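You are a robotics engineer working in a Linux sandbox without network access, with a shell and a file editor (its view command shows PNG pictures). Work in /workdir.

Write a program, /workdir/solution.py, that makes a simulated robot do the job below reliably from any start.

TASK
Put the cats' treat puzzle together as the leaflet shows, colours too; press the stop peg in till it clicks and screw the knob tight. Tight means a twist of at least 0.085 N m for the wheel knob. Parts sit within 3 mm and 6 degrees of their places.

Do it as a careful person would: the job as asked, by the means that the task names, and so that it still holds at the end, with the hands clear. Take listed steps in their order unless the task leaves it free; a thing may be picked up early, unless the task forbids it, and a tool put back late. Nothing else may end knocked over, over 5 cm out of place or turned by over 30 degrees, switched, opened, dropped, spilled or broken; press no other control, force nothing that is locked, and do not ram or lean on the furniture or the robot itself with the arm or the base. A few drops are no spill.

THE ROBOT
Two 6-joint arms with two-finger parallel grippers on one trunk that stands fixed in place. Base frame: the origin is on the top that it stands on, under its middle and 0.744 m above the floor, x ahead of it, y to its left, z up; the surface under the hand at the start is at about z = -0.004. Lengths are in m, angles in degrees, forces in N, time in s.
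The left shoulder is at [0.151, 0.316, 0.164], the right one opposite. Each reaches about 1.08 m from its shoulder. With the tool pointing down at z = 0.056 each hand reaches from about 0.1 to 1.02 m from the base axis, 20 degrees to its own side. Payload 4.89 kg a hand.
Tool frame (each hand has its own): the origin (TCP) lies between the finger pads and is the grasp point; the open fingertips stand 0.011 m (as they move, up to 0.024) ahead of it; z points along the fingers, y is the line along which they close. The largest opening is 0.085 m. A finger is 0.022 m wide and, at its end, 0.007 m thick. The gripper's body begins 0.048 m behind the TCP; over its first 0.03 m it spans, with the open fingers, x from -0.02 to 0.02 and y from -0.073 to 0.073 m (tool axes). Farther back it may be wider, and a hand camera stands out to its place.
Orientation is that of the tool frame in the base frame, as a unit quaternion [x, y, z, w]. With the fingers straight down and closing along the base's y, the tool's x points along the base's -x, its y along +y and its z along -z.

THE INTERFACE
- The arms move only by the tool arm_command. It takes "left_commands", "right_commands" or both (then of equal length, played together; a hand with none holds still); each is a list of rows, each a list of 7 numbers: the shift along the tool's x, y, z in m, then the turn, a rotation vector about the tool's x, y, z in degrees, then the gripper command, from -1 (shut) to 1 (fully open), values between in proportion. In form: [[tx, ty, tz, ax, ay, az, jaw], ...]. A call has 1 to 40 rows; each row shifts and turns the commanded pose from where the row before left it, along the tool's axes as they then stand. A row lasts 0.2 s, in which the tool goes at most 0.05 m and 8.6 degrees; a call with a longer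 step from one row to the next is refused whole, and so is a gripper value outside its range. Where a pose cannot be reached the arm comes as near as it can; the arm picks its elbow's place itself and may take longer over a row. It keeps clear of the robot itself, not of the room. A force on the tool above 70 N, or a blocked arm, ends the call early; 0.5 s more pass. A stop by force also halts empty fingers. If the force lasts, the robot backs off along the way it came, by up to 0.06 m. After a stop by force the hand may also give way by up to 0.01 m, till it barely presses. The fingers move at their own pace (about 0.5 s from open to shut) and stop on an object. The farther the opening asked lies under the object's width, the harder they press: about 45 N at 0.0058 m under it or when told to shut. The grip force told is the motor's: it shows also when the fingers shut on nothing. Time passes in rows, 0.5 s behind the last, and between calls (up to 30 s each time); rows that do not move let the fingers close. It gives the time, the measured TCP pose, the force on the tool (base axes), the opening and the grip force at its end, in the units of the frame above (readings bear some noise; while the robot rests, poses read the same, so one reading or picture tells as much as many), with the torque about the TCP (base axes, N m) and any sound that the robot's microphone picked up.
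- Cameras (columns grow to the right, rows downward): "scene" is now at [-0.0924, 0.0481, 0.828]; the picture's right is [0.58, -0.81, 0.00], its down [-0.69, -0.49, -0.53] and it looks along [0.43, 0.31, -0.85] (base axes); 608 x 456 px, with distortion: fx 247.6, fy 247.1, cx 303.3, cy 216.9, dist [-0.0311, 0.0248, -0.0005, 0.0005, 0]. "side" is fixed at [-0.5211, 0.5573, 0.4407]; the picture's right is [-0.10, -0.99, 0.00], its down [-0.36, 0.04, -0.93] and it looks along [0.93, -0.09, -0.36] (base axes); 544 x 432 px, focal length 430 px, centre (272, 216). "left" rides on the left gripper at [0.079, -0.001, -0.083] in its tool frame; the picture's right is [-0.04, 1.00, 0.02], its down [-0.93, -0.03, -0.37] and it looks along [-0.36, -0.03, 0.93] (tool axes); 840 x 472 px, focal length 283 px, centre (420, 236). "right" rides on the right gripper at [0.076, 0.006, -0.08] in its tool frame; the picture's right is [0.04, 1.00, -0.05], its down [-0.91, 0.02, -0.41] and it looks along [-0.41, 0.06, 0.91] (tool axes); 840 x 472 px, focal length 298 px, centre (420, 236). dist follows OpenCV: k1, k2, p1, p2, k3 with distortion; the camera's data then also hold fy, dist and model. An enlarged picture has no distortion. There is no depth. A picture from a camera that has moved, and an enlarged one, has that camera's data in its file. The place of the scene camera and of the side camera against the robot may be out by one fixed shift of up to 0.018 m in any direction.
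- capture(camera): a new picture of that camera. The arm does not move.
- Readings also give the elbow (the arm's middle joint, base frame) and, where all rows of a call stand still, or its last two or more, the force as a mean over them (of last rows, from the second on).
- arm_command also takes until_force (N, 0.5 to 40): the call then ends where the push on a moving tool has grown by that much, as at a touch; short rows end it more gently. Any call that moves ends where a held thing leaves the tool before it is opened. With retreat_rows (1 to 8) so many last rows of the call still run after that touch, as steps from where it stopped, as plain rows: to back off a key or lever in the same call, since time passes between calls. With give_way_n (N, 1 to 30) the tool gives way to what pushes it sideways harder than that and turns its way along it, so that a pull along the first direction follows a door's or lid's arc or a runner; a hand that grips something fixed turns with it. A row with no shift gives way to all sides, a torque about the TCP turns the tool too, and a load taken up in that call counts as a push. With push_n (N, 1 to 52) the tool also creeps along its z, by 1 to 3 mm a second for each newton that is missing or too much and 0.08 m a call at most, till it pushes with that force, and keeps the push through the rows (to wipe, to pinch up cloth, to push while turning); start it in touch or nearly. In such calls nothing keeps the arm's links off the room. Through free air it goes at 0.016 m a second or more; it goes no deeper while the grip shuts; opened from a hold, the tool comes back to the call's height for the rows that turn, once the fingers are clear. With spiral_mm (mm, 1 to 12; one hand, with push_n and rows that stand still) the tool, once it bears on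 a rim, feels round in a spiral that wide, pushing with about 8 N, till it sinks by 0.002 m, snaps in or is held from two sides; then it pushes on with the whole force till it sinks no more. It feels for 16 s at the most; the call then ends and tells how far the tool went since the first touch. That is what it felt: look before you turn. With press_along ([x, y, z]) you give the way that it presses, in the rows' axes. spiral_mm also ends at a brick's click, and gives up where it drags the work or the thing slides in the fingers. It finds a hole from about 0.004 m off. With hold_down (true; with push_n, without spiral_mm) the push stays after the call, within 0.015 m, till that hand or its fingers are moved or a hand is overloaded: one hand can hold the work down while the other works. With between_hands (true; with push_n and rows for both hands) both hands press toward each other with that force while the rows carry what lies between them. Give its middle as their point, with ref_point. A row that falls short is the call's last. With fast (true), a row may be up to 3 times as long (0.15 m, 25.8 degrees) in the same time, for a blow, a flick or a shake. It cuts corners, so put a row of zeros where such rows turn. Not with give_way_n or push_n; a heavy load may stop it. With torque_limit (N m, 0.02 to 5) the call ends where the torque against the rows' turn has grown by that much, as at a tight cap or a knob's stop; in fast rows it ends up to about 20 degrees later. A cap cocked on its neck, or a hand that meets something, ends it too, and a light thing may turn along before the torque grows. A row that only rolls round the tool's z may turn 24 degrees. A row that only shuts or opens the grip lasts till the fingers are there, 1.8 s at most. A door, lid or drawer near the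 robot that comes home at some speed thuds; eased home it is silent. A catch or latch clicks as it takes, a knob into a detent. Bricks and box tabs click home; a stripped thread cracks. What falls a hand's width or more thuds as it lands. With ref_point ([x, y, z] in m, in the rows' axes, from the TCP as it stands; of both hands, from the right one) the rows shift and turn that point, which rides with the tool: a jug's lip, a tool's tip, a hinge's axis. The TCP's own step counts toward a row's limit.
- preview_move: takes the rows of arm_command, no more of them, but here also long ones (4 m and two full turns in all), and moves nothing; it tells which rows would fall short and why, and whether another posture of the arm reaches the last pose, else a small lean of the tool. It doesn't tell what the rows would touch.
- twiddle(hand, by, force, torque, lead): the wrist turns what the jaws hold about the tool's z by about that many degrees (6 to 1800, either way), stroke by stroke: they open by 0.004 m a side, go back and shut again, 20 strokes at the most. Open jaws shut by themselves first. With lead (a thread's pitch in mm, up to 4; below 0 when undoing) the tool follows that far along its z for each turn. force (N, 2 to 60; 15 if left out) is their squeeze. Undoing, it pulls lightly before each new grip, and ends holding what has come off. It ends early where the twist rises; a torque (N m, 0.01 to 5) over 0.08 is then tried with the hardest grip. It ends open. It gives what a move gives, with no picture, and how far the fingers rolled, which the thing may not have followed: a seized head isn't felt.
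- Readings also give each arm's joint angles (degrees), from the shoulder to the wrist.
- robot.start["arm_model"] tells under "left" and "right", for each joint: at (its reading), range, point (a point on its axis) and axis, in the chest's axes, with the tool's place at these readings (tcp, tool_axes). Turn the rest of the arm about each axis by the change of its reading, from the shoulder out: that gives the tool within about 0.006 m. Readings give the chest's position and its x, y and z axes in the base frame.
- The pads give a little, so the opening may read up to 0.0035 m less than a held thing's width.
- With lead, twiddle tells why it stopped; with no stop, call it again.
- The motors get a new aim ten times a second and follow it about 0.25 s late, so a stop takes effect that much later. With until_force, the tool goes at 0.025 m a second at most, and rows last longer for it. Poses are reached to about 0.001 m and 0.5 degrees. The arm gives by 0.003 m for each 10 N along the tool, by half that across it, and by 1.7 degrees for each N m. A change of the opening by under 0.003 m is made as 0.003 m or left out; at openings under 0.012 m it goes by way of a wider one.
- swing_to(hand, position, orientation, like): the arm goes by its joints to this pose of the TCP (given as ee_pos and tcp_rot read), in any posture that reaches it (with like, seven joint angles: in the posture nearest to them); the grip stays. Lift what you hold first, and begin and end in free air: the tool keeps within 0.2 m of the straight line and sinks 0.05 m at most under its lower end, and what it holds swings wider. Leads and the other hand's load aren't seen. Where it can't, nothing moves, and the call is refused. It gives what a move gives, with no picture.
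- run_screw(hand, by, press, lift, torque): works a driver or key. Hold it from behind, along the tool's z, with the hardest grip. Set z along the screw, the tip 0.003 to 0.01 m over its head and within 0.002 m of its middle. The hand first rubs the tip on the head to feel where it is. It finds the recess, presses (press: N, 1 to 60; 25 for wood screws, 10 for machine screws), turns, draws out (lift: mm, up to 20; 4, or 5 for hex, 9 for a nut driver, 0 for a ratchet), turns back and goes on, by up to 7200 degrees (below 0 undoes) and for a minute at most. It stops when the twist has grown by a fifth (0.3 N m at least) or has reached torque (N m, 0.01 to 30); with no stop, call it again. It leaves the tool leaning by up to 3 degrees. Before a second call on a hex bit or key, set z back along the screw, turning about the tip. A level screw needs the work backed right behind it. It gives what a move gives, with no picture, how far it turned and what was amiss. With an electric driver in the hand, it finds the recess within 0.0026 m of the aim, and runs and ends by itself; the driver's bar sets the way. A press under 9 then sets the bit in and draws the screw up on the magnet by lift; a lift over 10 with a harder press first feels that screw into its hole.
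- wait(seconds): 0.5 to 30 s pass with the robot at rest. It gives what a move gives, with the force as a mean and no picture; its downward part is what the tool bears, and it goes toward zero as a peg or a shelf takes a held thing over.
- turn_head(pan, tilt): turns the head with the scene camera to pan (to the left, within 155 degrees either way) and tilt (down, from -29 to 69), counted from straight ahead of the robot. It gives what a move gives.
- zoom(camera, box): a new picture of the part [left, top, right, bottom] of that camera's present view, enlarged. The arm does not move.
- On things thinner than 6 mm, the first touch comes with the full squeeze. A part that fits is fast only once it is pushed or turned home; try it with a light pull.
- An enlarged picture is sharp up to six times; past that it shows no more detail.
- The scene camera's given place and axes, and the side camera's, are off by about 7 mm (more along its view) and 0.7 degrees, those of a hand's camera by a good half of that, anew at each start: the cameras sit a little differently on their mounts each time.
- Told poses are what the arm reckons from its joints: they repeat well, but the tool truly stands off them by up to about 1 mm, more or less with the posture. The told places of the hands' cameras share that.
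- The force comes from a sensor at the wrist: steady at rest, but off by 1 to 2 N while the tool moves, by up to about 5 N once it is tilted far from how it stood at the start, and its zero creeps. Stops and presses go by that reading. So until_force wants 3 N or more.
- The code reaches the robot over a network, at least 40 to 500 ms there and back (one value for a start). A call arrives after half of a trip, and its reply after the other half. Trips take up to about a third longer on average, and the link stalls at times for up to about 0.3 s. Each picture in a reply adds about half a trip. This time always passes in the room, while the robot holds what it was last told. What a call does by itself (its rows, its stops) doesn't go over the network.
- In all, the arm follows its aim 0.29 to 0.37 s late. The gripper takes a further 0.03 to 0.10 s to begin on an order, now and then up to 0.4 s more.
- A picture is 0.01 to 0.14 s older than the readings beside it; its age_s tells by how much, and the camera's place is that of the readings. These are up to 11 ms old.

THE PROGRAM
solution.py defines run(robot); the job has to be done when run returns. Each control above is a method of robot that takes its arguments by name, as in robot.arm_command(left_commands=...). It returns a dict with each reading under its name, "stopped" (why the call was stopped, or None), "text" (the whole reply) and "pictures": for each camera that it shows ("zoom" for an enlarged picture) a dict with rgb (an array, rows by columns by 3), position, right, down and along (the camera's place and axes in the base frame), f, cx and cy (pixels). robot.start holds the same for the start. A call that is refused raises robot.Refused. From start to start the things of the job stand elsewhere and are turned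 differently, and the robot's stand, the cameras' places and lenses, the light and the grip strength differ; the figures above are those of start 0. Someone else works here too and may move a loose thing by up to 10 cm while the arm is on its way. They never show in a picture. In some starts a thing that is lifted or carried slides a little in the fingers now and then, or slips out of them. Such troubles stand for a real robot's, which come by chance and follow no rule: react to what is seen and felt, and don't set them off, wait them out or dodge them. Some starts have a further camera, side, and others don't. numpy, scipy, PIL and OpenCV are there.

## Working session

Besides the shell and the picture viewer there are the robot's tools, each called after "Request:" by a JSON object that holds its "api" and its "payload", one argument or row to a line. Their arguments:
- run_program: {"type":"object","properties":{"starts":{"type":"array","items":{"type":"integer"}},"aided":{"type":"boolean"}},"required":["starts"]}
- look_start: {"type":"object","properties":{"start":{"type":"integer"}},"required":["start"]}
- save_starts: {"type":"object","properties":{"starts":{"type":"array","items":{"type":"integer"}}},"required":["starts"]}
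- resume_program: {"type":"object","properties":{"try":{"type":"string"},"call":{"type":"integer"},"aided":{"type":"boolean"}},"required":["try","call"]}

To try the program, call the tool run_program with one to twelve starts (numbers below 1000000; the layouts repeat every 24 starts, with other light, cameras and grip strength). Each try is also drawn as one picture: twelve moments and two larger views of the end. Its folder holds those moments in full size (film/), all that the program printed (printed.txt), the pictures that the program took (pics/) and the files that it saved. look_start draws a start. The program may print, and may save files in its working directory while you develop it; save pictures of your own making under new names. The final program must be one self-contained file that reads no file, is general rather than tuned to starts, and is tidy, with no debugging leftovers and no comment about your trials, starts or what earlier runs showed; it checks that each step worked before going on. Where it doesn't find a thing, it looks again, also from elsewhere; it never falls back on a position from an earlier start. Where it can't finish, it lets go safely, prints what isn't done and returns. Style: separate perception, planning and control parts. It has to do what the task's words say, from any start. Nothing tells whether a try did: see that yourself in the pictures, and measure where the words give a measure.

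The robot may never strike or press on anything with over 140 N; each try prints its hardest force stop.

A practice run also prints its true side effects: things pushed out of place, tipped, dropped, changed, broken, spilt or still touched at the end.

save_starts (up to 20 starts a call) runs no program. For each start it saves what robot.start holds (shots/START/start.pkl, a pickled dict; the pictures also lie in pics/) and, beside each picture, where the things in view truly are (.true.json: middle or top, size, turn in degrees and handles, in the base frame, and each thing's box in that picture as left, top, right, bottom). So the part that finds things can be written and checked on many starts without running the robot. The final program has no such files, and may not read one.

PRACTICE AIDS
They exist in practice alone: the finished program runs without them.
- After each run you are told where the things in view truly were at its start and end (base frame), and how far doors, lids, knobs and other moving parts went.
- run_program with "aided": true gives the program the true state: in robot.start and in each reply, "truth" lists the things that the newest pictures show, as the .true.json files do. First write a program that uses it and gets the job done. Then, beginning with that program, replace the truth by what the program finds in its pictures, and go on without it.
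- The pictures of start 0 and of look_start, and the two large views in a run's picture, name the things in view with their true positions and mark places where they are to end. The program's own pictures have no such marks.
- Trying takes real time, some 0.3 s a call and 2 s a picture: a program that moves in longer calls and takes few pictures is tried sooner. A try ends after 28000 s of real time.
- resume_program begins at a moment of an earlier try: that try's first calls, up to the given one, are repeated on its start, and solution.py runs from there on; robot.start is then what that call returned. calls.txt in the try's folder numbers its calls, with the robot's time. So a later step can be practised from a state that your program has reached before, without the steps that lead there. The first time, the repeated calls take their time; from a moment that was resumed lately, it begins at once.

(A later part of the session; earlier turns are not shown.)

```bash
cd /workdir && cat src/00*.py src/10*.py src/20*.py
```

```text
"""Assembles the cats' treat puzzle by sight and touch."""
import itertools
import re
from collections import Counter
from contextlib import suppress
from dataclasses import dataclass, field, replace

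import cv2
import numpy as np
from scipy import ndimage
from scipy.optimize import least_squares, minimize
from scipy.sparse.csgraph import dijkstra
from scipy.spatial import ConvexHull
from scipy.spatial.transform import Rotation

MM = 0.001
X, Y, Z = np.eye(3)


class Setback(Exception):
    """A step did not work out; the job may try it again."""


# ======================================================================================
# Geometry
# ======================================================================================

def unit(v):
    return v / np.maximum(np.linalg.norm(v, axis=-1, keepdims=True), 1e-12)


def wrap(angle, period=360.0):
    return (angle + period / 2) % period - period / 2


def turn(axis, degrees):
    return Rotation.from_rotvec(np.radians(degrees) * np.asarray(axis, float)).as_matrix()


def pose(position=(0, 0, 0), axes=np.eye(3)):
    frame = np.eye(4)
    frame[:3, :3], frame[:3, 3] = axes, position
    return frame


def upright(position, yaw=0.0):
    return pose(position, turn(Z, yaw))


def small_pose(six):
    """Pose from a shift in mm and a rotation vector in degrees."""
    return pose(np.asarray(six[:3]) * MM, cv2.Rodrigues(np.radians(six[3:6]))[0])


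def inverse(frame):
    return pose(-frame[:3, :3].T @ frame[:3, 3], frame[:3, :3].T)


def shifted(frame, shift):
    return pose(frame[:3, 3] + shift, frame[:3, :3])


def apply(frame, points):
    return np.asarray(points, float) @ frame[:3, :3].T + frame[:3, 3]


def heading(vector):
    return np.degrees(np.arctan2(vector[1], vector[0]))


def yaw_of(frame):
    return heading(frame[:3, 0])


def lean_of(frame):
    return np.degrees(np.arccos(np.clip(frame[2, 2], -1, 1)))


def gap(a, b):
    """Distance and angle between two poses."""
    cosine = (np.trace(a[:3, :3].T @ b[:3, :3]) - 1) / 2
    return np.linalg.norm(a[:3, 3] - b[:3, 3]), np.degrees(np.arccos(np.clip(cosine, -1, 1)))


def straight(a, b, step=0.04, angle=8.0):
    """Poses along the straight way from a (left out) to b."""
    distance, swing = gap(a, b)
    count = int(max(1, np.ceil(distance / step), np.ceil(swing / angle)))
    spin = Rotation.from_matrix(a[:3, :3].T @ b[:3, :3]).as_rotvec()
    return [pose(a[:3, 3] + (b[:3, 3] - a[:3, 3]) * k, a[:3, :3] @ cv2.Rodrigues(spin * k)[0])
            for k in np.arange(1, count + 1) / count]


# ======================================================================================
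# What the puzzle looks like, in mm for a board 300 mm long; the true scale is measured
# ======================================================================================

def ring(radius, z, centre=(0, 0), count=48):
    a = np.arange(count) * 2 * np.pi / count
    return np.c_[centre[0] + radius * np.cos(a), centre[1] + radius * np.sin(a), np.full(count, z)]


def lathe(*profile):
    """Corner points of a convex round solid, from (radius, height) pairs."""
    return np.vstack([ring(radius, z) for radius, z in profile])


def slab(length, width, corner, low, high):
    """Corner points of a plate with rounded corners."""
    return np.vstack([ring(corner, z, (i * (length / 2 - corner), j * (width / 2 - corner)), 16)
                      for z in (low, high) for i in (-1, 1) for j in (-1, 1)])


@dataclass(eq=False)
class Shape:
    """A kind of part; its origin is the middle of the face that it stands on."""
    name: str
    solids: list          # convex pieces
    grip_width: float
    grip_low: float       # how far down the fingertips go
    period: float = 0.0   # degrees after which it looks the same again; 0 if it is round
    hole: tuple = None    # centre, radius, and lower and upper end of the lit wall of a hole in its top
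    bare: int = 0         # how many of its lowest pieces do not have its colour
    falls: tuple = ()     # axis and angle of each way in which it can lie when it is not upright
    tipping: float = 30.0  # degrees of lean from which it surely drops back on its foot

    def __post_init__(self):
        self.points = np.vstack(self.solids)
        self.height = self.points[:, 2].max()
        self.radius = np.linalg.norm(self.points[:, :2], axis=1).max()


SLIDER = Shape("slider", [slab(50, 44, 5, 0.4, 5.6), slab(48, 28, 5, 6, 12.6), lathe((8, 13), (8, 20)),
                          lathe((8, 20), (9.5, 22), (9.5, 32), (7.5, 34))], 19, 20, 180,
               falls=((X, 115), (Y, 95), (Y, 127)), tipping=42)
CUP = Shape("cup", [lathe((20.5, 0), (23, 2.5), (23, 29), (22, 30))], 46, 18, hole=((0, 0), 20, 5, 30),
            falls=((Y, 90), (Y, 180)))
DOME = Shape("dome", [lathe((17, 0), (19.4, 2.5), (19.4, 6)),
                      lathe((25, 6), (25, 9), (21.5, 14), (16.5, 17.5), (7, 21)),
                      lathe((7, 21), (8.5, 23.5), (8.5, 31.5), (7.6, 33.5), (5.5, 34.5))], 17, 22.5,
             falls=((Y, 126),), tipping=42)
PEG = Shape("stop peg", [lathe((5.5, 0), (7, 2), (7, 12)), lathe((10, 12), (10, 28), (8, 30))], 20, 19.5, bare=1,
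            falls=((Y, 90), (Y, 180)), tipping=0)
WHEEL = Shape("wheel", [lathe((40, 0), (40, 5), (39, 6)), lathe((12, 6), (12, 17), (11, 18))], 24, 8.5, 360,
              hole=((27, 0), 9, 0, 6))
KNOB = Shape("knob", [lathe((10.5, 0), (10.5, 3)), lathe((13.2, 3), (13.2, 12)),
                      lathe((12, 12), (9.5, 15), (5, 16.5), (0.5, 17))], 27, 3, falls=((Y, 90), (Y, 180)))
SHAPES = {"red": (SLIDER, DOME), "yellow": (SLIDER, DOME), "blue": (SLIDER, DOME), "green": (WHEEL,),
          "steel": (CUP,), "black": (PEG, KNOB)}

BOARD_SIZE = np.array([300.0, 190.0, 26.0])
WELLS = [(-115.0, 45.0), (-45.0, 45.0), (25.0, 45.0)]
WELL_RADIUS, WELL_DEPTH = 23.5, 12.0
TRACK_Y = -50.0
SLIDER_STOPS = [(-94.5, TRACK_Y), (-44.0, TRACK_Y), (6.5, TRACK_Y)]
TRACK_ENTRY = (81.0, TRACK_Y)
RAIL_ENDS, RAIL_OUTER, RAIL_INNER, RAIL_HEIGHT = (-148.0, 50.0), 31.2, 14.6, 12.0
PEG_HOLE, PEG_HOLE_RADIUS, PEG_DEPTH, CATCH_DEPTH = (62.0, TRACK_Y), 7.2, 12.0, 8.0
STUD, STUD_HEIGHT, AXLE_HEIGHT, THREAD_LENGTH = (102.0, 45.0), 27.5, 18.5, 5.0
TREAT_HOLE_OFFSET, TREAT_HOLE_RADIUS = 26.0, 9.0
DOME_DEPTH = 6.0

# The leaflet is measured in its own width; its origin is the middle of its lower edge.
LEAFLET_LEAN, LEAFLET_HEIGHT, LEAFLET_DEPTH = 60.0, 0.73, 0.46
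PLAN_MIDDLE, PLAN_LENGTH = (0.3025, 0.116, 0.0), 0.261  # the finished puzzle, drawn from above
LEAFLET_PRINT = [  # how dark its print is, from afar
    " ::::...::.:.: :                ",
    " ..::::.:.:::..:                ",
    ".     .::     .::     :..     *.",
    "      ...     ... ..  ...     . ",
    "  *:.      :::.. :::::..::::::. ",
    " *####*:  ::::::::::::::**:::::.",
    " ######: .**#*:::***#*:::***#::.",
    "  .:*##   .::**: ..::::. .::*:: ",
    "      .      ..:     .:.    ... ",
    "..    .#:     ... #.#.*::    .#.",
    " .......         ..             ",
    ".::::::: .::..   .:**     .:.   ",
    ".**:#:::.:::::.. ::::...*:###   ",
    ".**:::::.:***::..***::..:::*:.  ",
    " .:::::.  ..::.   .:::..:::::.  ",
    "   .....            ....::...   ",
    "..    .#  .#:.       ..:::....  ",
    "          *#####:.   :########  ",
    "    .    *#####*###  :########  ",
    ".::.:    #########:  :#######*  ",
    ".:::::.   :*######   *#######*  ",
    ".:::::.      ..*#:   *#######*  ",
    ".:::::..........................",
]


def placed_solids(solids, frame, scale):
    return [apply(frame, solid * scale) for solid in solids]


@dataclass(eq=False)
class Part:
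    shape: Shape
    colour: str
    frame: np.ndarray
    score: float = 1.0
    fitted: bool = False  # whether it has been set down at its place on the board
    sunk: float = 0.0     # mm of it that are down in a hole

    @property
    def position(self):
        return self.frame[:3, 3]

    @property
    def name(self):
        return f"{self.colour} {self.shape.name}"

    @property
    def sure(self):
        return self.fitted or self.score > (0.8 if self.colour == "black" or self.toppled else 0.7)

    @property
    def toppled(self):
        return lean_of(self.frame) > 45

    @property
    def in_track(self):
        return self.shape is SLIDER and self.sunk > 0

    @property
    def period(self):
        """Degrees about the vertical after which it looks the same again."""
        return self.shape.period if abs(self.frame[2, 2]) > 0.98 else 360.0

    def middle(self, scale):
        return apply(self.frame, Z * self.shape.height * scale / 2)

    def pieces(self, coloured=False):
        """Its convex pieces, or only those that have its colour, as far as they are not down in a hole."""
        return [np.maximum(solid, (-np.inf, -np.inf, self.sunk))
                for solid in self.shape.solids[self.shape.bare * coloured:] if solid[:, 2].max() > self.sunk]

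    def solids(self, scale, coloured=False):
        return placed_solids(self.pieces(coloured), self.frame, scale)


def resting(shape, scale, place, axes):
    """The pose of a part that has the given axes and touches a flat, with its middle over a place."""
    offset = np.r_[axes[:2, 2] * shape.height / 2, (shape.points @ axes[2]).min()]
    return pose(place - offset * scale, axes)


@dataclass
class Scene:
    """All that is known of the table. The board's origin is the middle of its top face."""
    table: float = 0.0
    scale: float = MM
    board: np.ndarray = None
    leaflet: np.ndarray = None
    leaflet_width: float = 0.0
    edges: list = field(default_factory=list)   # of the table, as (point, inward normal)
    parts: list = field(default_factory=list)

    @property
    def walls(self):
        """The table is open on the side that the leaflet faces; its other edges count as walls."""
        return [(point, normal) for point, normal in self.edges if normal @ self.leaflet[:3, 1] < 0.7]

    def from_edge(self, points):
        """How far inside of the table's edges points lie."""
        return np.min([(points - point) @ normal for point, normal in self.edges] + [points[..., 0] * 0 + 1], axis=0)

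    def on_board(self, place, height=0.0, yaw=0.0):
        return self.board @ upright(np.array([*place, height]) * self.scale, yaw)


# ======================================================================================
# Perception: pictures and edges
# ======================================================================================

BALL = unit(np.array([p for p in itertools.product((-1, 0, 1), repeat=3) if any(p)], float)) * 1.08
HUES = {"red": (0.98, -0.2), "yellow": (0.2, -0.98), "blue": (-0.7, 0.7), "green": (-0.87, -0.5)}


@dataclass(eq=False)
class View:
    """A pinhole picture. The camera's frame has x to the right, y down and z along the view."""
    told: np.ndarray                 # where the robot says the camera was
    mount: np.ndarray                # how the camera truly sits against that; shared by a camera's views
    focal: float
    centre: np.ndarray
    size: tuple
    image: np.ndarray = None         # RGB, from 0 to 1
    clear: np.ndarray = None         # 0 where the robot itself is in the picture
    memory: dict = field(default_factory=dict, init=False)

    @property
    def frame(self):
        return self.told @ self.mount

    @property
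    def position(self):
        return self.frame[:3, 3]

    def project(self, points):
        local = apply(inverse(self.frame), points)
        return self.centre + self.focal * local[..., :2] / np.maximum(local[..., 2:], 0.004)

    def on_level(self, pixels, z):
        """Where the rays through pixels meet the level z."""
        flat = (np.asarray(pixels, float) - self.centre) / self.focal
        rays = np.concatenate([flat, np.ones_like(flat[..., :1])], -1) @ self.frame[:3, :3].T
        return self.position + rays * (z - self.position[2]) / np.minimum(rays[..., 2:], -1e-3)

    def pixel_size(self, points):
        return np.maximum((points - self.position) @ self.frame[:3, 2], 0.004) / self.focal

    def cover(self, solids, grow=0):
        """Mask of the pixels that convex solids cover."""
        mask = np.zeros(self.size[::-1], np.uint8)
        for solid in solids:
            if ((solid - self.position) @ self.frame[:3, 2]).max() > 0.02:
                outline = cv2.convexHull(np.clip(self.project(solid) * 8, -1e5, 1e5).astype(np.int32))
                cv2.fillConvexPoly(mask, outline, 1, shift=3)
        return cv2.dilate(mask, disc(grow)) > 0

    def hiding(self, solids, grow=2):
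        """The same view, with what lies behind the solids counted as unseen."""
        clear = ~self.cover(solids, grow)
        return replace(self, clear=clear if self.clear is None else self.clear & clear)

    def shows(self, pixels):
        return sample(self.clear.astype(np.float32), pixels) > 0.99

    def as_plan(self, plane, half, pace):
        """The picture redrawn as a plan of a plane, to half (m) from its origin, at pace (m) a pixel."""
        count = int(half / pace)
        ticks = np.arange(-count, count + 1) * pace
        pixels = self.project(apply(plane, ticks[None, :, None] * X - ticks[:, None, None] * Y))
        from_afar = plane @ pose(Z * 1000, np.diag([1, -1, -1]))
        return View(from_afar, np.eye(4), 1000 / pace, np.array([count, count]), (len(ticks),) * 2,
                    sample(blur(self.image, 0.6), np.clip(pixels, 0, np.subtract(self.size, 1))), self.shows(pixels))

    def slopes(self, name, measure, sigma):
        """Which way a measure of colour rises at each pixel; nearly unit vectors at clear edges."""
        sigma = 1.3 ** round(np.log(sigma) / np.log(1.3))
        if (name, sigma) not in self.memory:
            rise = np.dstack(np.gradient(measure(blur(self.image, sigma)))[::-1]) * np.float32(2.5 * sigma)
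            rise /= np.linalg.norm(rise, axis=-1, keepdims=True) + 0.12
            self.memory[name, sigma] = rise * self.clear[..., None]
        return self.memory[name, sigma]


def disc(radius):
    return cv2.getStructuringElement(cv2.MORPH_ELLIPSE, (2 * int(radius) + 1,) * 2)


def blur(image, sigma):
    return cv2.GaussianBlur(np.float32(image), (0, 0), sigma)


def blur_within(image, mask, sigma):
    return blur(image * mask, sigma) / np.maximum(blur(mask, sigma), 1e-3)


def peaks_of(scores, spacing, count, least=0.0):
    """Indices of the highest local maxima of an array."""
    places = np.argwhere((scores == ndimage.maximum_filter(scores, spacing)) & (scores > least))
    return places[np.argsort(-scores[tuple(places.T)])[:count]]


def sample(image, pixels):
    """Values of an image at an array of pixel places; 0 outside of it."""
    flat = np.clip(np.reshape(pixels, (-1, 2)), -9, 9999).astype(np.float32)
    padded = np.vstack([flat, np.zeros((1024 - len(flat) % 1024, 2), np.float32)]).reshape(-1, 1024, 2)
    values = cv2.remap(image, padded, None, cv2.INTER_LINEAR).reshape(-1, *image.shape[2:])
    return values[:len(flat)].reshape(np.shape(pixels)[:-1] + image.shape[2:])


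def brightness(rgb):
    return np.log(rgb.mean(-1) + 0.03)


def darkness(rgb):
    return -brightness(rgb)


def whiteness(rgb):
    return np.log(rgb.min(-1) + 0.03)


def chroma(rgb):
    """Colour without brightness: how much redder, and how much bluer, than green."""
    return np.log((rgb[..., ::2] + 0.03) / (rgb[..., 1:2] + 0.03))


def warmth(rgb):
    return np.log((rgb[..., 0] + 0.03) / (rgb[..., 2] + 0.03))


def hue_of(colours, least=0.2):
    """The name of the hue that most of some colours have, or None if their chroma is under least."""
    tint = np.median(chroma(colours), axis=0)
    return max(HUES, key=lambda name: tint @ HUES[name]) if np.linalg.norm(tint) > least else None


@dataclass
class Edges:
    """Points on a model's edges (in mm) with where, and facing which way, a view shows them."""
    view: View
    points: np.ndarray
    pixels: np.ndarray
    normals: np.ndarray

    def __len__(self):
        return len(self.points)

    def only(self, keep):
        return Edges(self.view, self.points[keep], self.pixels[keep], self.normals[keep])

    def snapped(self, inside, reach):
        """The edges, each moved by up to reach pixels to the step at which inside(colour) falls off."""
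        if not len(self):
            return self
        pace = max(0.5, reach / 14)
        span = int(np.ceil(reach / pace))
        steps = np.arange(-span - 5, span + 6) * pace
        sideways = self.normals[:, None, None, ::-1] * [1, -1] * (np.arange(-2, 3) * pace * 1.5)[:, None]
        places = self.pixels[:, None, None] + self.normals[:, None, None] * steps[:, None, None] + sideways
        colours = ndimage.gaussian_filter1d(sample(self.view.image, places).mean(2), 1.0, axis=1)
        level = inside(colours)
        fall = level[:, :-8] - level[:, 8:]
        change = np.linalg.norm(colours[:, 5:-3] - colours[:, 3:-5], axis=-1)
        strength = np.sqrt(change) * np.clip(fall, 0, 0.4) * np.exp(-0.5 * (steps[4:-4] / reach) ** 2)
        peaks = (change[:, 1:-1] >= change[:, :-2]) & (change[:, 1:-1] > change[:, 2:])
        rows, best = np.arange(len(self)), (strength[:, 1:-1] * peaks).argmax(1) + 1
        before, at, after = change[rows, best - 1], change[rows, best], change[rows, best + 1]
        offset = steps[best + 4] + pace * np.clip((after - before) / (2 * (2 * at - before - after) + 1e-9), -1, 1)
        moved = Edges(self.view, self.points, self.pixels + self.normals * offset[:, None], self.normals)
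        return moved.only(peaks[rows, best - 1] & (fall[rows, best] > 0.07) & self.view.shows(moved.pixels))

    def misfit(self, frame, scale):
        """By how many pixels the model, put at frame, misses each edge."""
        return ((self.view.project(apply(frame, self.points * scale)) - self.pixels) * self.normals).sum(-1)


def softened(errors, width):
    """Errors in units of width, with large ones shrunk so that they do not sway a fit."""
    return np.sign(errors) * np.sqrt(np.log1p((errors / width) ** 2))
```

```bash
cd /workdir && cat src/6*.py | head -430
```

```text
# ======================================================================================
# Control
# ======================================================================================

ARM_GIVE = 0.0003    # m for each N along the tool


class Link:
    """The robot, together with its newest readings."""

    def __init__(self, robot):
        self.robot, self.readings = robot, dict(robot.start)
        self.clicks = 0

    def call(self, name, **arguments):
        try:
            reply = getattr(self.robot, name)(**arguments)
        except self.robot.Refused as refusal:
            raise Setback(f"{name} was refused: {refusal}") from refusal
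        self.readings.update(reply)
        self.clicks += bool(re.search(r"heard:.*(snap|click)", reply["text"]))
        return reply


class Arm:
    """Moves one arm and reads its sensors."""

    def __init__(self, link, name):
        self.link, self.name = link, name
        chest = np.array(link.readings["chest position"])
        self.body = Body(Kinematics(link.readings["arm_model"][name], chest))
        self.asked_opening = WIDE_OPEN

    def _reading(self, what):
        return np.array(self.link.readings[f"{self.name}_{what}"], float)

    @property
    def tool(self):
        return pose(self._reading("ee_pos"), Rotation.from_quat(self._reading("tcp_rot")).as_matrix())

    @property
    def angles(self):
        return np.delete(self._reading("joint angles"), 2)

    @property
    def opening(self):
        return float(self._reading("opening"))

    @property
    def squeezing(self):
        return self._reading("grip_force") > 3

    @property
    def force(self):
        return self._reading("force")

    @property
    def torque(self):
        """What resists a roll of the tool about its z."""
        return -self._reading("ft_torque") @ self.tool[:3, 2]

    def _rows(self, poses):
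        jaw = float(np.clip(2 * self.asked_opening / WIDE_OPEN - 1, -1, 1))
        steps = [inverse(a) @ b for a, b in zip([self.tool] + poses, poses)]
        return [[*step[:3, 3].tolist(), *Rotation.from_matrix(step[:3, :3]).as_rotvec(degrees=True).tolist(), jaw]
                for step in steps]

    def command(self, poses, **guards):
        return self.link.call("arm_command", **{f"{self.name}_commands": self._rows(poses)}, **guards)

    def can_follow(self, poses, then=()):
        """Asks the robot whether it would get along these poses without meeting itself."""
        stride = -(-len(poses) // (40 - len(then)))
        rows = self._rows(poses[::-1][::stride][::-1] + list(then))
        return "fall short" not in self.link.call("preview_move", **{f"{self.name}_commands": rows})["text"]

    def follow(self, poses):
        """Goes along poses through free air."""
        for first in range(0, len(poses), 36):
            stretch = poses[first:first + 36]
            reply = self.command(straight(self.tool, stretch[0], 0.048, 8.4) + stretch[1:])
            distance, angle = gap(self.tool, stretch[-1])
            if reply["stopped"] or distance > 0.008 or angle > 3:
                raise Setback(f"the {self.name} arm stopped short: {reply['stopped']}")

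    def settle(self, goal):
        """Goes straight and slowly to a pose close by, and corrects what is left over."""
        for _ in range(3):
            if self.command(straight(self.tool, goal, 0.005, 2.0), until_force=8)["stopped"]:
                raise Setback(f"the {self.name} hand was stopped: {self.link.readings['stopped']}")
            distance, angle = gap(self.tool, goal)
            if distance < 0.0008 and angle < 0.6:
                return
        if distance > 0.002 or angle > 1.5:
            raise Setback(f"the {self.name} hand does not get to its place")

    def feel(self, goal, force, step=0.001):
        """Creeps toward a pose until it meets a force; tells whether it met one."""
        step = max(step, gap(self.tool, goal)[0] / 39)
        return bool(self.command(straight(self.tool, goal, step, 2.0), until_force=force)["stopped"])

    def ease(self):
        """Takes back as much of a downward push as the arm has given under it."""
        if self.force[2] > 3:
            self.command(straight(self.tool, shifted(self.tool, Z * self.force[2] * ARM_GIVE), 0.003))

    def set_jaws(self, opening):
        self.asked_opening = opening
        self.command([self.tool] * 2)

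    def twiddle(self, degrees, squeeze, pitch):
        """Rolls a thing along its thread until the twist is as much as the squeeze bears; gives the angle rolled."""
        reply = self.link.call("twiddle", hand=self.name, by=degrees, force=squeeze, torque=0.008 * squeeze,
                               lead=float(np.sign(degrees) * pitch))
        self.asked_opening = self.opening
        return np.sign(degrees) * abs(reply["fingers rolled"])

    def unwind(self, wrist):
        """Rolls the tool until the last joint stands at an angle."""
        spin = (wrist - self.angles[5]) * self.body.kinematics.side
        self.follow([self.tool @ upright(0 * Z, angle) for angle in np.linspace(0, spin, int(abs(spin) / 15) + 2)])

    def twist(self, degrees, torque):
        """Rolls the tool slowly until it meets about a torque; tells whether it met one."""
        before, poses = self.torque, [self.tool @ upright(0 * Z, angle) for angle in np.linspace(0, degrees, 41)[1:]]
        stopped = self.command(poses, torque_limit=torque)["stopped"] or ""
        return "torque grew" in stopped or self.torque - before > 0.85 * torque


def finger_solids(opening):
    """Convex pieces, in the tool frame, that make up what a hand camera sees of its own fingers."""
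    tip, half = fingertip(opening), opening / 2
    outlines = [(0.011, [(half, tip), (half + 0.008, tip), (half, tip - 0.038), (half + 0.008, tip - 0.038)]),
                (0.010, [(half + 0.007, tip - 0.004), (half + 0.016, tip - 0.022), (half + 0.017, tip - 0.040),
                         (half + 0.001, tip - 0.040)]),
                (0.015, [(half + 0.001, tip - 0.038), (half + 0.018, tip - 0.036), (half + 0.033, tip - 0.048),
                         (half + 0.030, tip - 0.060), (half + 0.001, tip - 0.050)]),
                (0.020, [(half + 0.001, tip - 0.041), (half + 0.008, tip - 0.037), (half + 0.015, tip - 0.043),
                         (0.006, -0.078), (0.021, -0.078)]),
                (0.015, [(half + 0.018, tip - 0.046), (half + 0.033, tip - 0.048), (0.072, -0.090),
                         (0.046, -0.090)])]
    return [np.array([(x, side * y, z) for x in (-width, width) for y, z in outline])
            for width, outline in outlines for side in (-1, 1)]


def rod_solids(a, b, radius):
    stops = np.linspace(a, b, int(np.linalg.norm(np.subtract(b, a)) / 0.08) + 2)
    return [np.vstack([p + radius * BALL, q + radius * BALL]) for p, q in zip(stops, stops[1:])]


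def camera_frame(picture):
    axes = np.stack([picture["right"], picture["down"], picture["along"]], 1)
    return pose(picture["position"], Rotation.from_matrix(axes).as_matrix())


class HandCamera:
    """Takes pictures with one hand's camera and knows where the robot hides the view."""

    def __init__(self, arm, other):
        self.arm, self.other = arm, other
        picture = arm.link.call("capture", camera=arm.name)["pictures"][arm.name]
        self.on_tool = inverse(arm.tool) @ camera_frame(picture)
        self.mount, self.calibrated = np.eye(4), False
        self.lens = self._lens(picture)

    @staticmethod
    def _lens(picture):
        return picture["f"], np.array([picture["cx"], picture["cy"]]) - 0.5, picture["rgb"].shape[1::-1]

    def _robot_solids(self, tool, opening):
        body = self.arm.body
        rods = MAST + body.rods(body.kinematics.solve(tool))[:6] + self.other.body.rods(self.other.angles)
        solids = [solid for a, b, radius in rods for solid in rod_solids(a, b, radius)]
        solids += [apply(frame, np.sign(BALL) * (half + 0.005)) for frame, half in (body.plate, self.other.body.plate)]
        doubt = (0.001 if self.calibrated else 0.004) * np.vstack([np.eye(3), -np.eye(3)])
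        return solids + [apply(tool, (solid[:, None] + doubt).reshape(-1, 3)) for solid in finger_solids(opening)]

    def foresee(self, tool, opening):
        """The view, without its image, that the camera would have at a tool pose."""
        return View(tool @ self.on_tool, self.mount, *self.lens).hiding(self._robot_solids(tool, opening))

    def look(self, at=None):
        """A new picture; if points are given, one enlarged about them."""
        arm = self.arm
        if at is None:
            picture = arm.link.call("capture", camera=arm.name)["pictures"][arm.name]
        else:
            whole = View(arm.tool @ self.on_tool, self.mount, *self.lens)
            pixels = whole.project(at)
            low = np.clip(pixels.min(0), 0, np.subtract(whole.size, 80))
            high = np.clip(pixels.max(0), low + 80, whole.size)
            picture = arm.link.call("zoom", camera=arm.name, box=np.r_[low, high].astype(int).tolist())
            picture = picture["pictures"]["zoom"]
        view = View(camera_frame(picture), self.mount, *self._lens(picture), np.float32(picture["rgb"]) / 255)
        return view.hiding(self._robot_solids(arm.tool, arm.opening))


class Rig:
    """Both arms and their cameras in the scene; takes the hands from place to place."""

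    def __init__(self, robot):
        self.link, self.scene = Link(robot), Scene()
        self.left, self.right = Arm(self.link, "left"), Arm(self.link, "right")
        self.cameras = {arm: HandCamera(arm, self.other(arm)) for arm in (self.left, self.right)}

    def other(self, arm):
        return self.right if arm is self.left else self.left

    def parking(self, arm):
        space = Space(self.scene, arm.body, self.other(arm).body)
        return space.tucked(45, 0.55) if arm is self.right else space.tucked(5, 0.46)

    def space(self, arm, without=None):
        """The room that an arm has to work in once the other one is parked."""
        other = self.other(arm)
        return Space(self.scene, arm.body, other.body, other.body.kinematics.solve(self.parking(other)), without)

    def way_to(self, arm, goal, then=(), held=None):
        """A free way to goal from which the arm can also go on through further poses, or None."""
        other, scale = self.other(arm), self.scene.scale
        load = held and load_spheres(inverse(arm.tool) @ held.frame, held.shape, scale)
        space = Space(self.scene, arm.body, other.body, other.angles, held)
        ways = space.routes(arm.tool, goal, max(arm.opening, arm.asked_opening), load)
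        return next((way for way in itertools.islice(ways, 2 if then else 6) if arm.can_follow(way, then)), None)

    def travel(self, arm, goal, held=None):
        way = self.way_to(arm, goal, held=held)
        if way is None:
            raise Setback(f"the {arm.name} arm finds no free way")
        start = arm.tool
        arm.follow(way)
        if held:
            held.frame = arm.tool @ inverse(start) @ held.frame

    def park(self, arm):
        if gap(arm.tool, self.parking(arm))[0] > 0.01:
            self.travel(arm, self.parking(arm))


STOCK = {(shape, colour): 3 if shape is CUP else 1 for colour, shapes in SHAPES.items() for shape in shapes}


class Observer:
    """Takes the cameras round and keeps the scene up to date."""

    def __init__(self, rig):
        self.rig, self.scene = rig, rig.scene
        self.cells = self.lookouts = self.sights = None
        self.freshness = 1.0    # of each lookout; it falls with each search that fails
        self.misses = []        # where a part was taken to be but was not

    def get_bearings(self):
        """Finds the board, the leaflet and the table, starting from high over all of them."""
        rig, scene, views = self.rig, self.scene, []
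        for arm in (rig.right, rig.left):
            rig.travel(arm, shifted(arm.tool, Z * max(0.01, 0.42 - arm.tool[2, 3])))
            if arm is rig.right:
                rig.park(arm)
        for azimuth, reach in ((5, 0.36), (-30, 0.4), (30, 0.3), (-10, 0.5)):
            views.append([self.look_from(rig.left, rig.space(rig.left).tucked(azimuth, 0.46, reach, roll))
                          for roll in (-110, 0, 110)])
            board = find_board(views[-1], scene.table, np.array([0.93, 1.0, 1.07]) * MM)
            leaflet = board and find_leaflet(views[-1], np.r_[board[0][:2, 3], scene.table])
            if leaflet:
                (scene.board, scene.scale), (scene.leaflet, scene.leaflet_width) = board, leaflet
                scene.edges = find_table_edges(views[-1], scene)
                if self.calibrate(rig.left, views[-1:]):
                    break
        else:
            raise Setback("the board and the leaflet were not found")
        leaflet = find_leaflet(views[-1], np.r_[scene.board[:2, 3], scene.table]) or leaflet
        scene.leaflet, scene.leaflet_width = leaflet
        scene.edges = find_table_edges(views[-1], scene)

    def look_from(self, arm, tool, at=None):
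        arm.asked_opening = WIDE_OPEN
        self.rig.travel(arm, tool)
        return self.rig.cameras[arm].look(at)

    def calibrate(self, arm, earlier=()):
        """Finds how a hand's camera sits; the first time, the board's size and height as well."""
        scene, camera = self.scene, self.rig.cameras[arm]
        groups = [[self.look_from(arm, tool) for tool in group]
                  for group in calibration_poses(self.rig.space(arm), scene)]
        groups = [[self.past_parts(view) for view in group] for group in groups + list(earlier)]
        board, scale, agreement = calibrate(groups, scene.board, scene.scale, keep_scale=not earlier)
        camera.calibrated = min(agreement) > 0.4
        if camera.calibrated and earlier:
            scene.board, scene.scale, scene.table = board, scale, board[2, 3] - BOARD_SIZE[2] * scale
        elif not camera.calibrated:
            camera.mount[:] = np.eye(4)
        return camera.calibrated

    def read_leaflet(self):
        """The colours of the sliders and the domes, as two readings from different places agree on."""
        frame, scale = leaflet_plan(self.scene)
        corners, readings = apply(frame, BOARD_SLAB * [1.4, 1.6, 0] * scale), []
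        for tool in reading_poses(self.rig.space(self.rig.left), self.scene):
            with suppress(Setback):
                reading = read_colours(self.look_from(self.rig.left, tool, corners), self.scene)
                if reading in readings:
                    return reading
                readings += [reading] if reading else []
        if len(readings) != 1:
            raise Setback("the leaflet could not be read")
        return readings[0]

    def past_parts(self, view):
        return view.hiding([solid for part in self.scene.parts for solid in part.solids(self.scene.scale)], 3)

    def track_board(self, arm, held=None):
        """Measures the loose board anew, from higher up if need be; tells whether it is about where it was."""
        scene, start = self.scene, arm.tool
        while (board := follow_board(self.rig.cameras[arm].look(), scene)) is None:
            if arm.tool[2, 3] > scene.table + 0.3:
                raise Setback("the board is not to be seen")
            self.rig.travel(arm, shifted(arm.tool, Z * 0.1), held)
        motion, moved = board @ inverse(scene.board), max(gap(board, scene.board)[0], gap(arm.tool, start)[0])
        for part in scene.parts:
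            part.frame = motion @ part.frame if part.fitted else part.frame
        scene.board = board
        return moved < 0.005 and abs(yaw_of(motion)) < 3

    def close_up(self, arm, part, radius):
        scale = self.scene.scale
        reach = max(part.shape.radius, part.shape.height / 2) * scale + radius + 0.006
        return unobstructed(self.rig.cameras[arm].look(part.middle(scale) + BALL * reach), part, self.scene)

    def could_see(self, arm, part):
        """Whether most of a part would show from where a hand is."""
        view = unobstructed(self.rig.cameras[arm].foresee(arm.tool, arm.opening), part, self.scene)
        return share_shown(view, part, self.scene.scale) > 0.55

    def inspect(self, arm, part, radius=0.012):
        """Measures a part anew about where it was; tells whether it is there."""
        scale, view, guesses = self.scene.scale, self.close_up(arm, part, radius), [part]
        if part.toppled and radius > 0.005:
            level = np.vstack(part.solids(scale))[:, 2].min()
            guesses += guesses_at(view, scale, view.project(part.middle(scale)), level, part.shape, part.colour)
        found = identify(view, guesses, scale, radius)
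        if found:
            yaw = yaw_of(found.frame @ inverse(part.frame))
            part.frame = turned(found, scale, (wrap(yaw, found.period) if found.period else 0.0) - yaw).frame
            part.score = 1.0
        return found is not None

    def missing(self):
        counts = Counter((part.shape, part.colour) for part in self.scene.parts)
        return [kind for kind, count in STOCK.items() if counts[kind] < count]

    def forget(self, part):
        self.scene.parts.remove(part)
        self.misses.append(part.position)

    def believes(self, part):
        """Whether a newly seen part is one that is missing; where one was sought in vain, it takes more to tell."""
        misses = sum(np.linalg.norm(part.position - place) < 0.012 for place in self.misses)
        return ((part.shape, part.colour) in self.missing() and part.score > min(0.6 + 0.08 * misses, 0.85)
                and all(np.linalg.norm(part.position - known.position) > 0.015 for known in self.scene.parts))

    def admit(self, seen):
        for part in sorted(seen, key=lambda part: -part.score - 0.2 * part.fitted):
            if self.believes(part):
                self.scene.parts.append(part)

    def examine(self, arm, guesses):
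        """The part that a close look shows at a spot, or None; one that is partly hidden scores less."""
        view = self.past_parts(self.close_up(arm, guesses[0], 0.02))
        part = identify(view, guesses, self.scene.scale, 0.012)
        return part and replace(part, score=part.score * min(1.0, 0.3 + share_shown(view, part, self.scene.scale)))

    def scan(self, arm, astray, expected):
        """Adds to the scene the missing parts that the camera plainly shows from where it is; gives all that it saw."""
        scene, view, seen = self.scene, self.rig.cameras[arm].look(), []
        for colour in dict.fromkeys(colour for _, colour in self.missing()):
            shapes = [shape for shape in SHAPES[colour] if (shape, colour) in self.missing()]
            spots = spot_parts(view, scene, colour, shapes, astray, [p for p in expected if p.colour == colour])
            seen += filter(None, (self.examine(arm, guesses) for guesses in spots[:4]))
            self.admit([part for part in seen if part.sure])
        return seen

    def _chart(self):
        """Works out how well each lookout shows each cell of the table."""
        rig, scene, ticks = self.rig, self.scene, np.arange(-0.9, 0.9, 0.025)
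        cells = np.array([(x, y, 0.015) for x in ticks for y in ticks]) + [*scene.board[:2, 3], scene.table]
        self.cells, self.lookouts, sights = cells[scene.from_edge(cells) > 0], lookouts(rig.space(rig.left)), []
        for tool in self.lookouts:
            view = rig.cameras[rig.left].foresee(tool, WIDE_OPEN).hiding([leaflet_solid(scene)])
            shown = view.shows(view.project(self.cells[:, None] + ring(0.02, 0, count=4))).all(1)
            offset = view.position - self.cells
            sights.append(shown * np.clip(3 * unit(offset)[:, 2] - 1.5, 0, 1))
        self.sights = np.array(sights)

    def search(self, about, spread, enough, looks, astray=False, expected=()):
        """Looks from one lookout after the other, the likeliest first, until enough() holds.

        Parts that are not seen plainly count only if nothing better turns up.
        """
        if self.sights is None:
            self._chart()
        arm, scene, untried = self.rig.left, self.scene, np.ones(len(self.lookouts))
        chance = 1 / (1 + (np.linalg.norm((self.cells - about)[:, :2], axis=1) / spread) ** 4)
        seen, scene.parts = scene.parts, [part for part in scene.parts if part.sure]
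        for _ in range(looks):
            if enough():
                self.freshness = 1.0
                break
            best = (self.sights @ chance * untried * self.freshness).argmax()
            untried[best], arm.asked_opening = 0, WIDE_OPEN
            with suppress(Setback):
                self.rig.park(self.rig.right)
                self.rig.travel(arm, self.lookouts[best])
                seen += self.scan(arm, astray, expected)
                chance *= 1 - 0.85 * self.sights[best]
        else:
            self.freshness *= 0.5 + 0.5 * untried
        self.admit(seen)


PEG_PUSHES = (20, 35, 45, 52)                 # N
THREAD_PITCH = 1.0                            # mm
KNOB_SQUEEZES = (2.5, 2.5, 2.5, 4, 4, 6, 9)   # N; light, so that the board does not turn along once the knob is down
KNOB_TORQUE = 0.2                             # N m; the 0.085 that the job asks for, and what the sensor may be off by


@dataclass
class Hold:
    """A part in the hand."""
    part: Part
    grip: Grip
```

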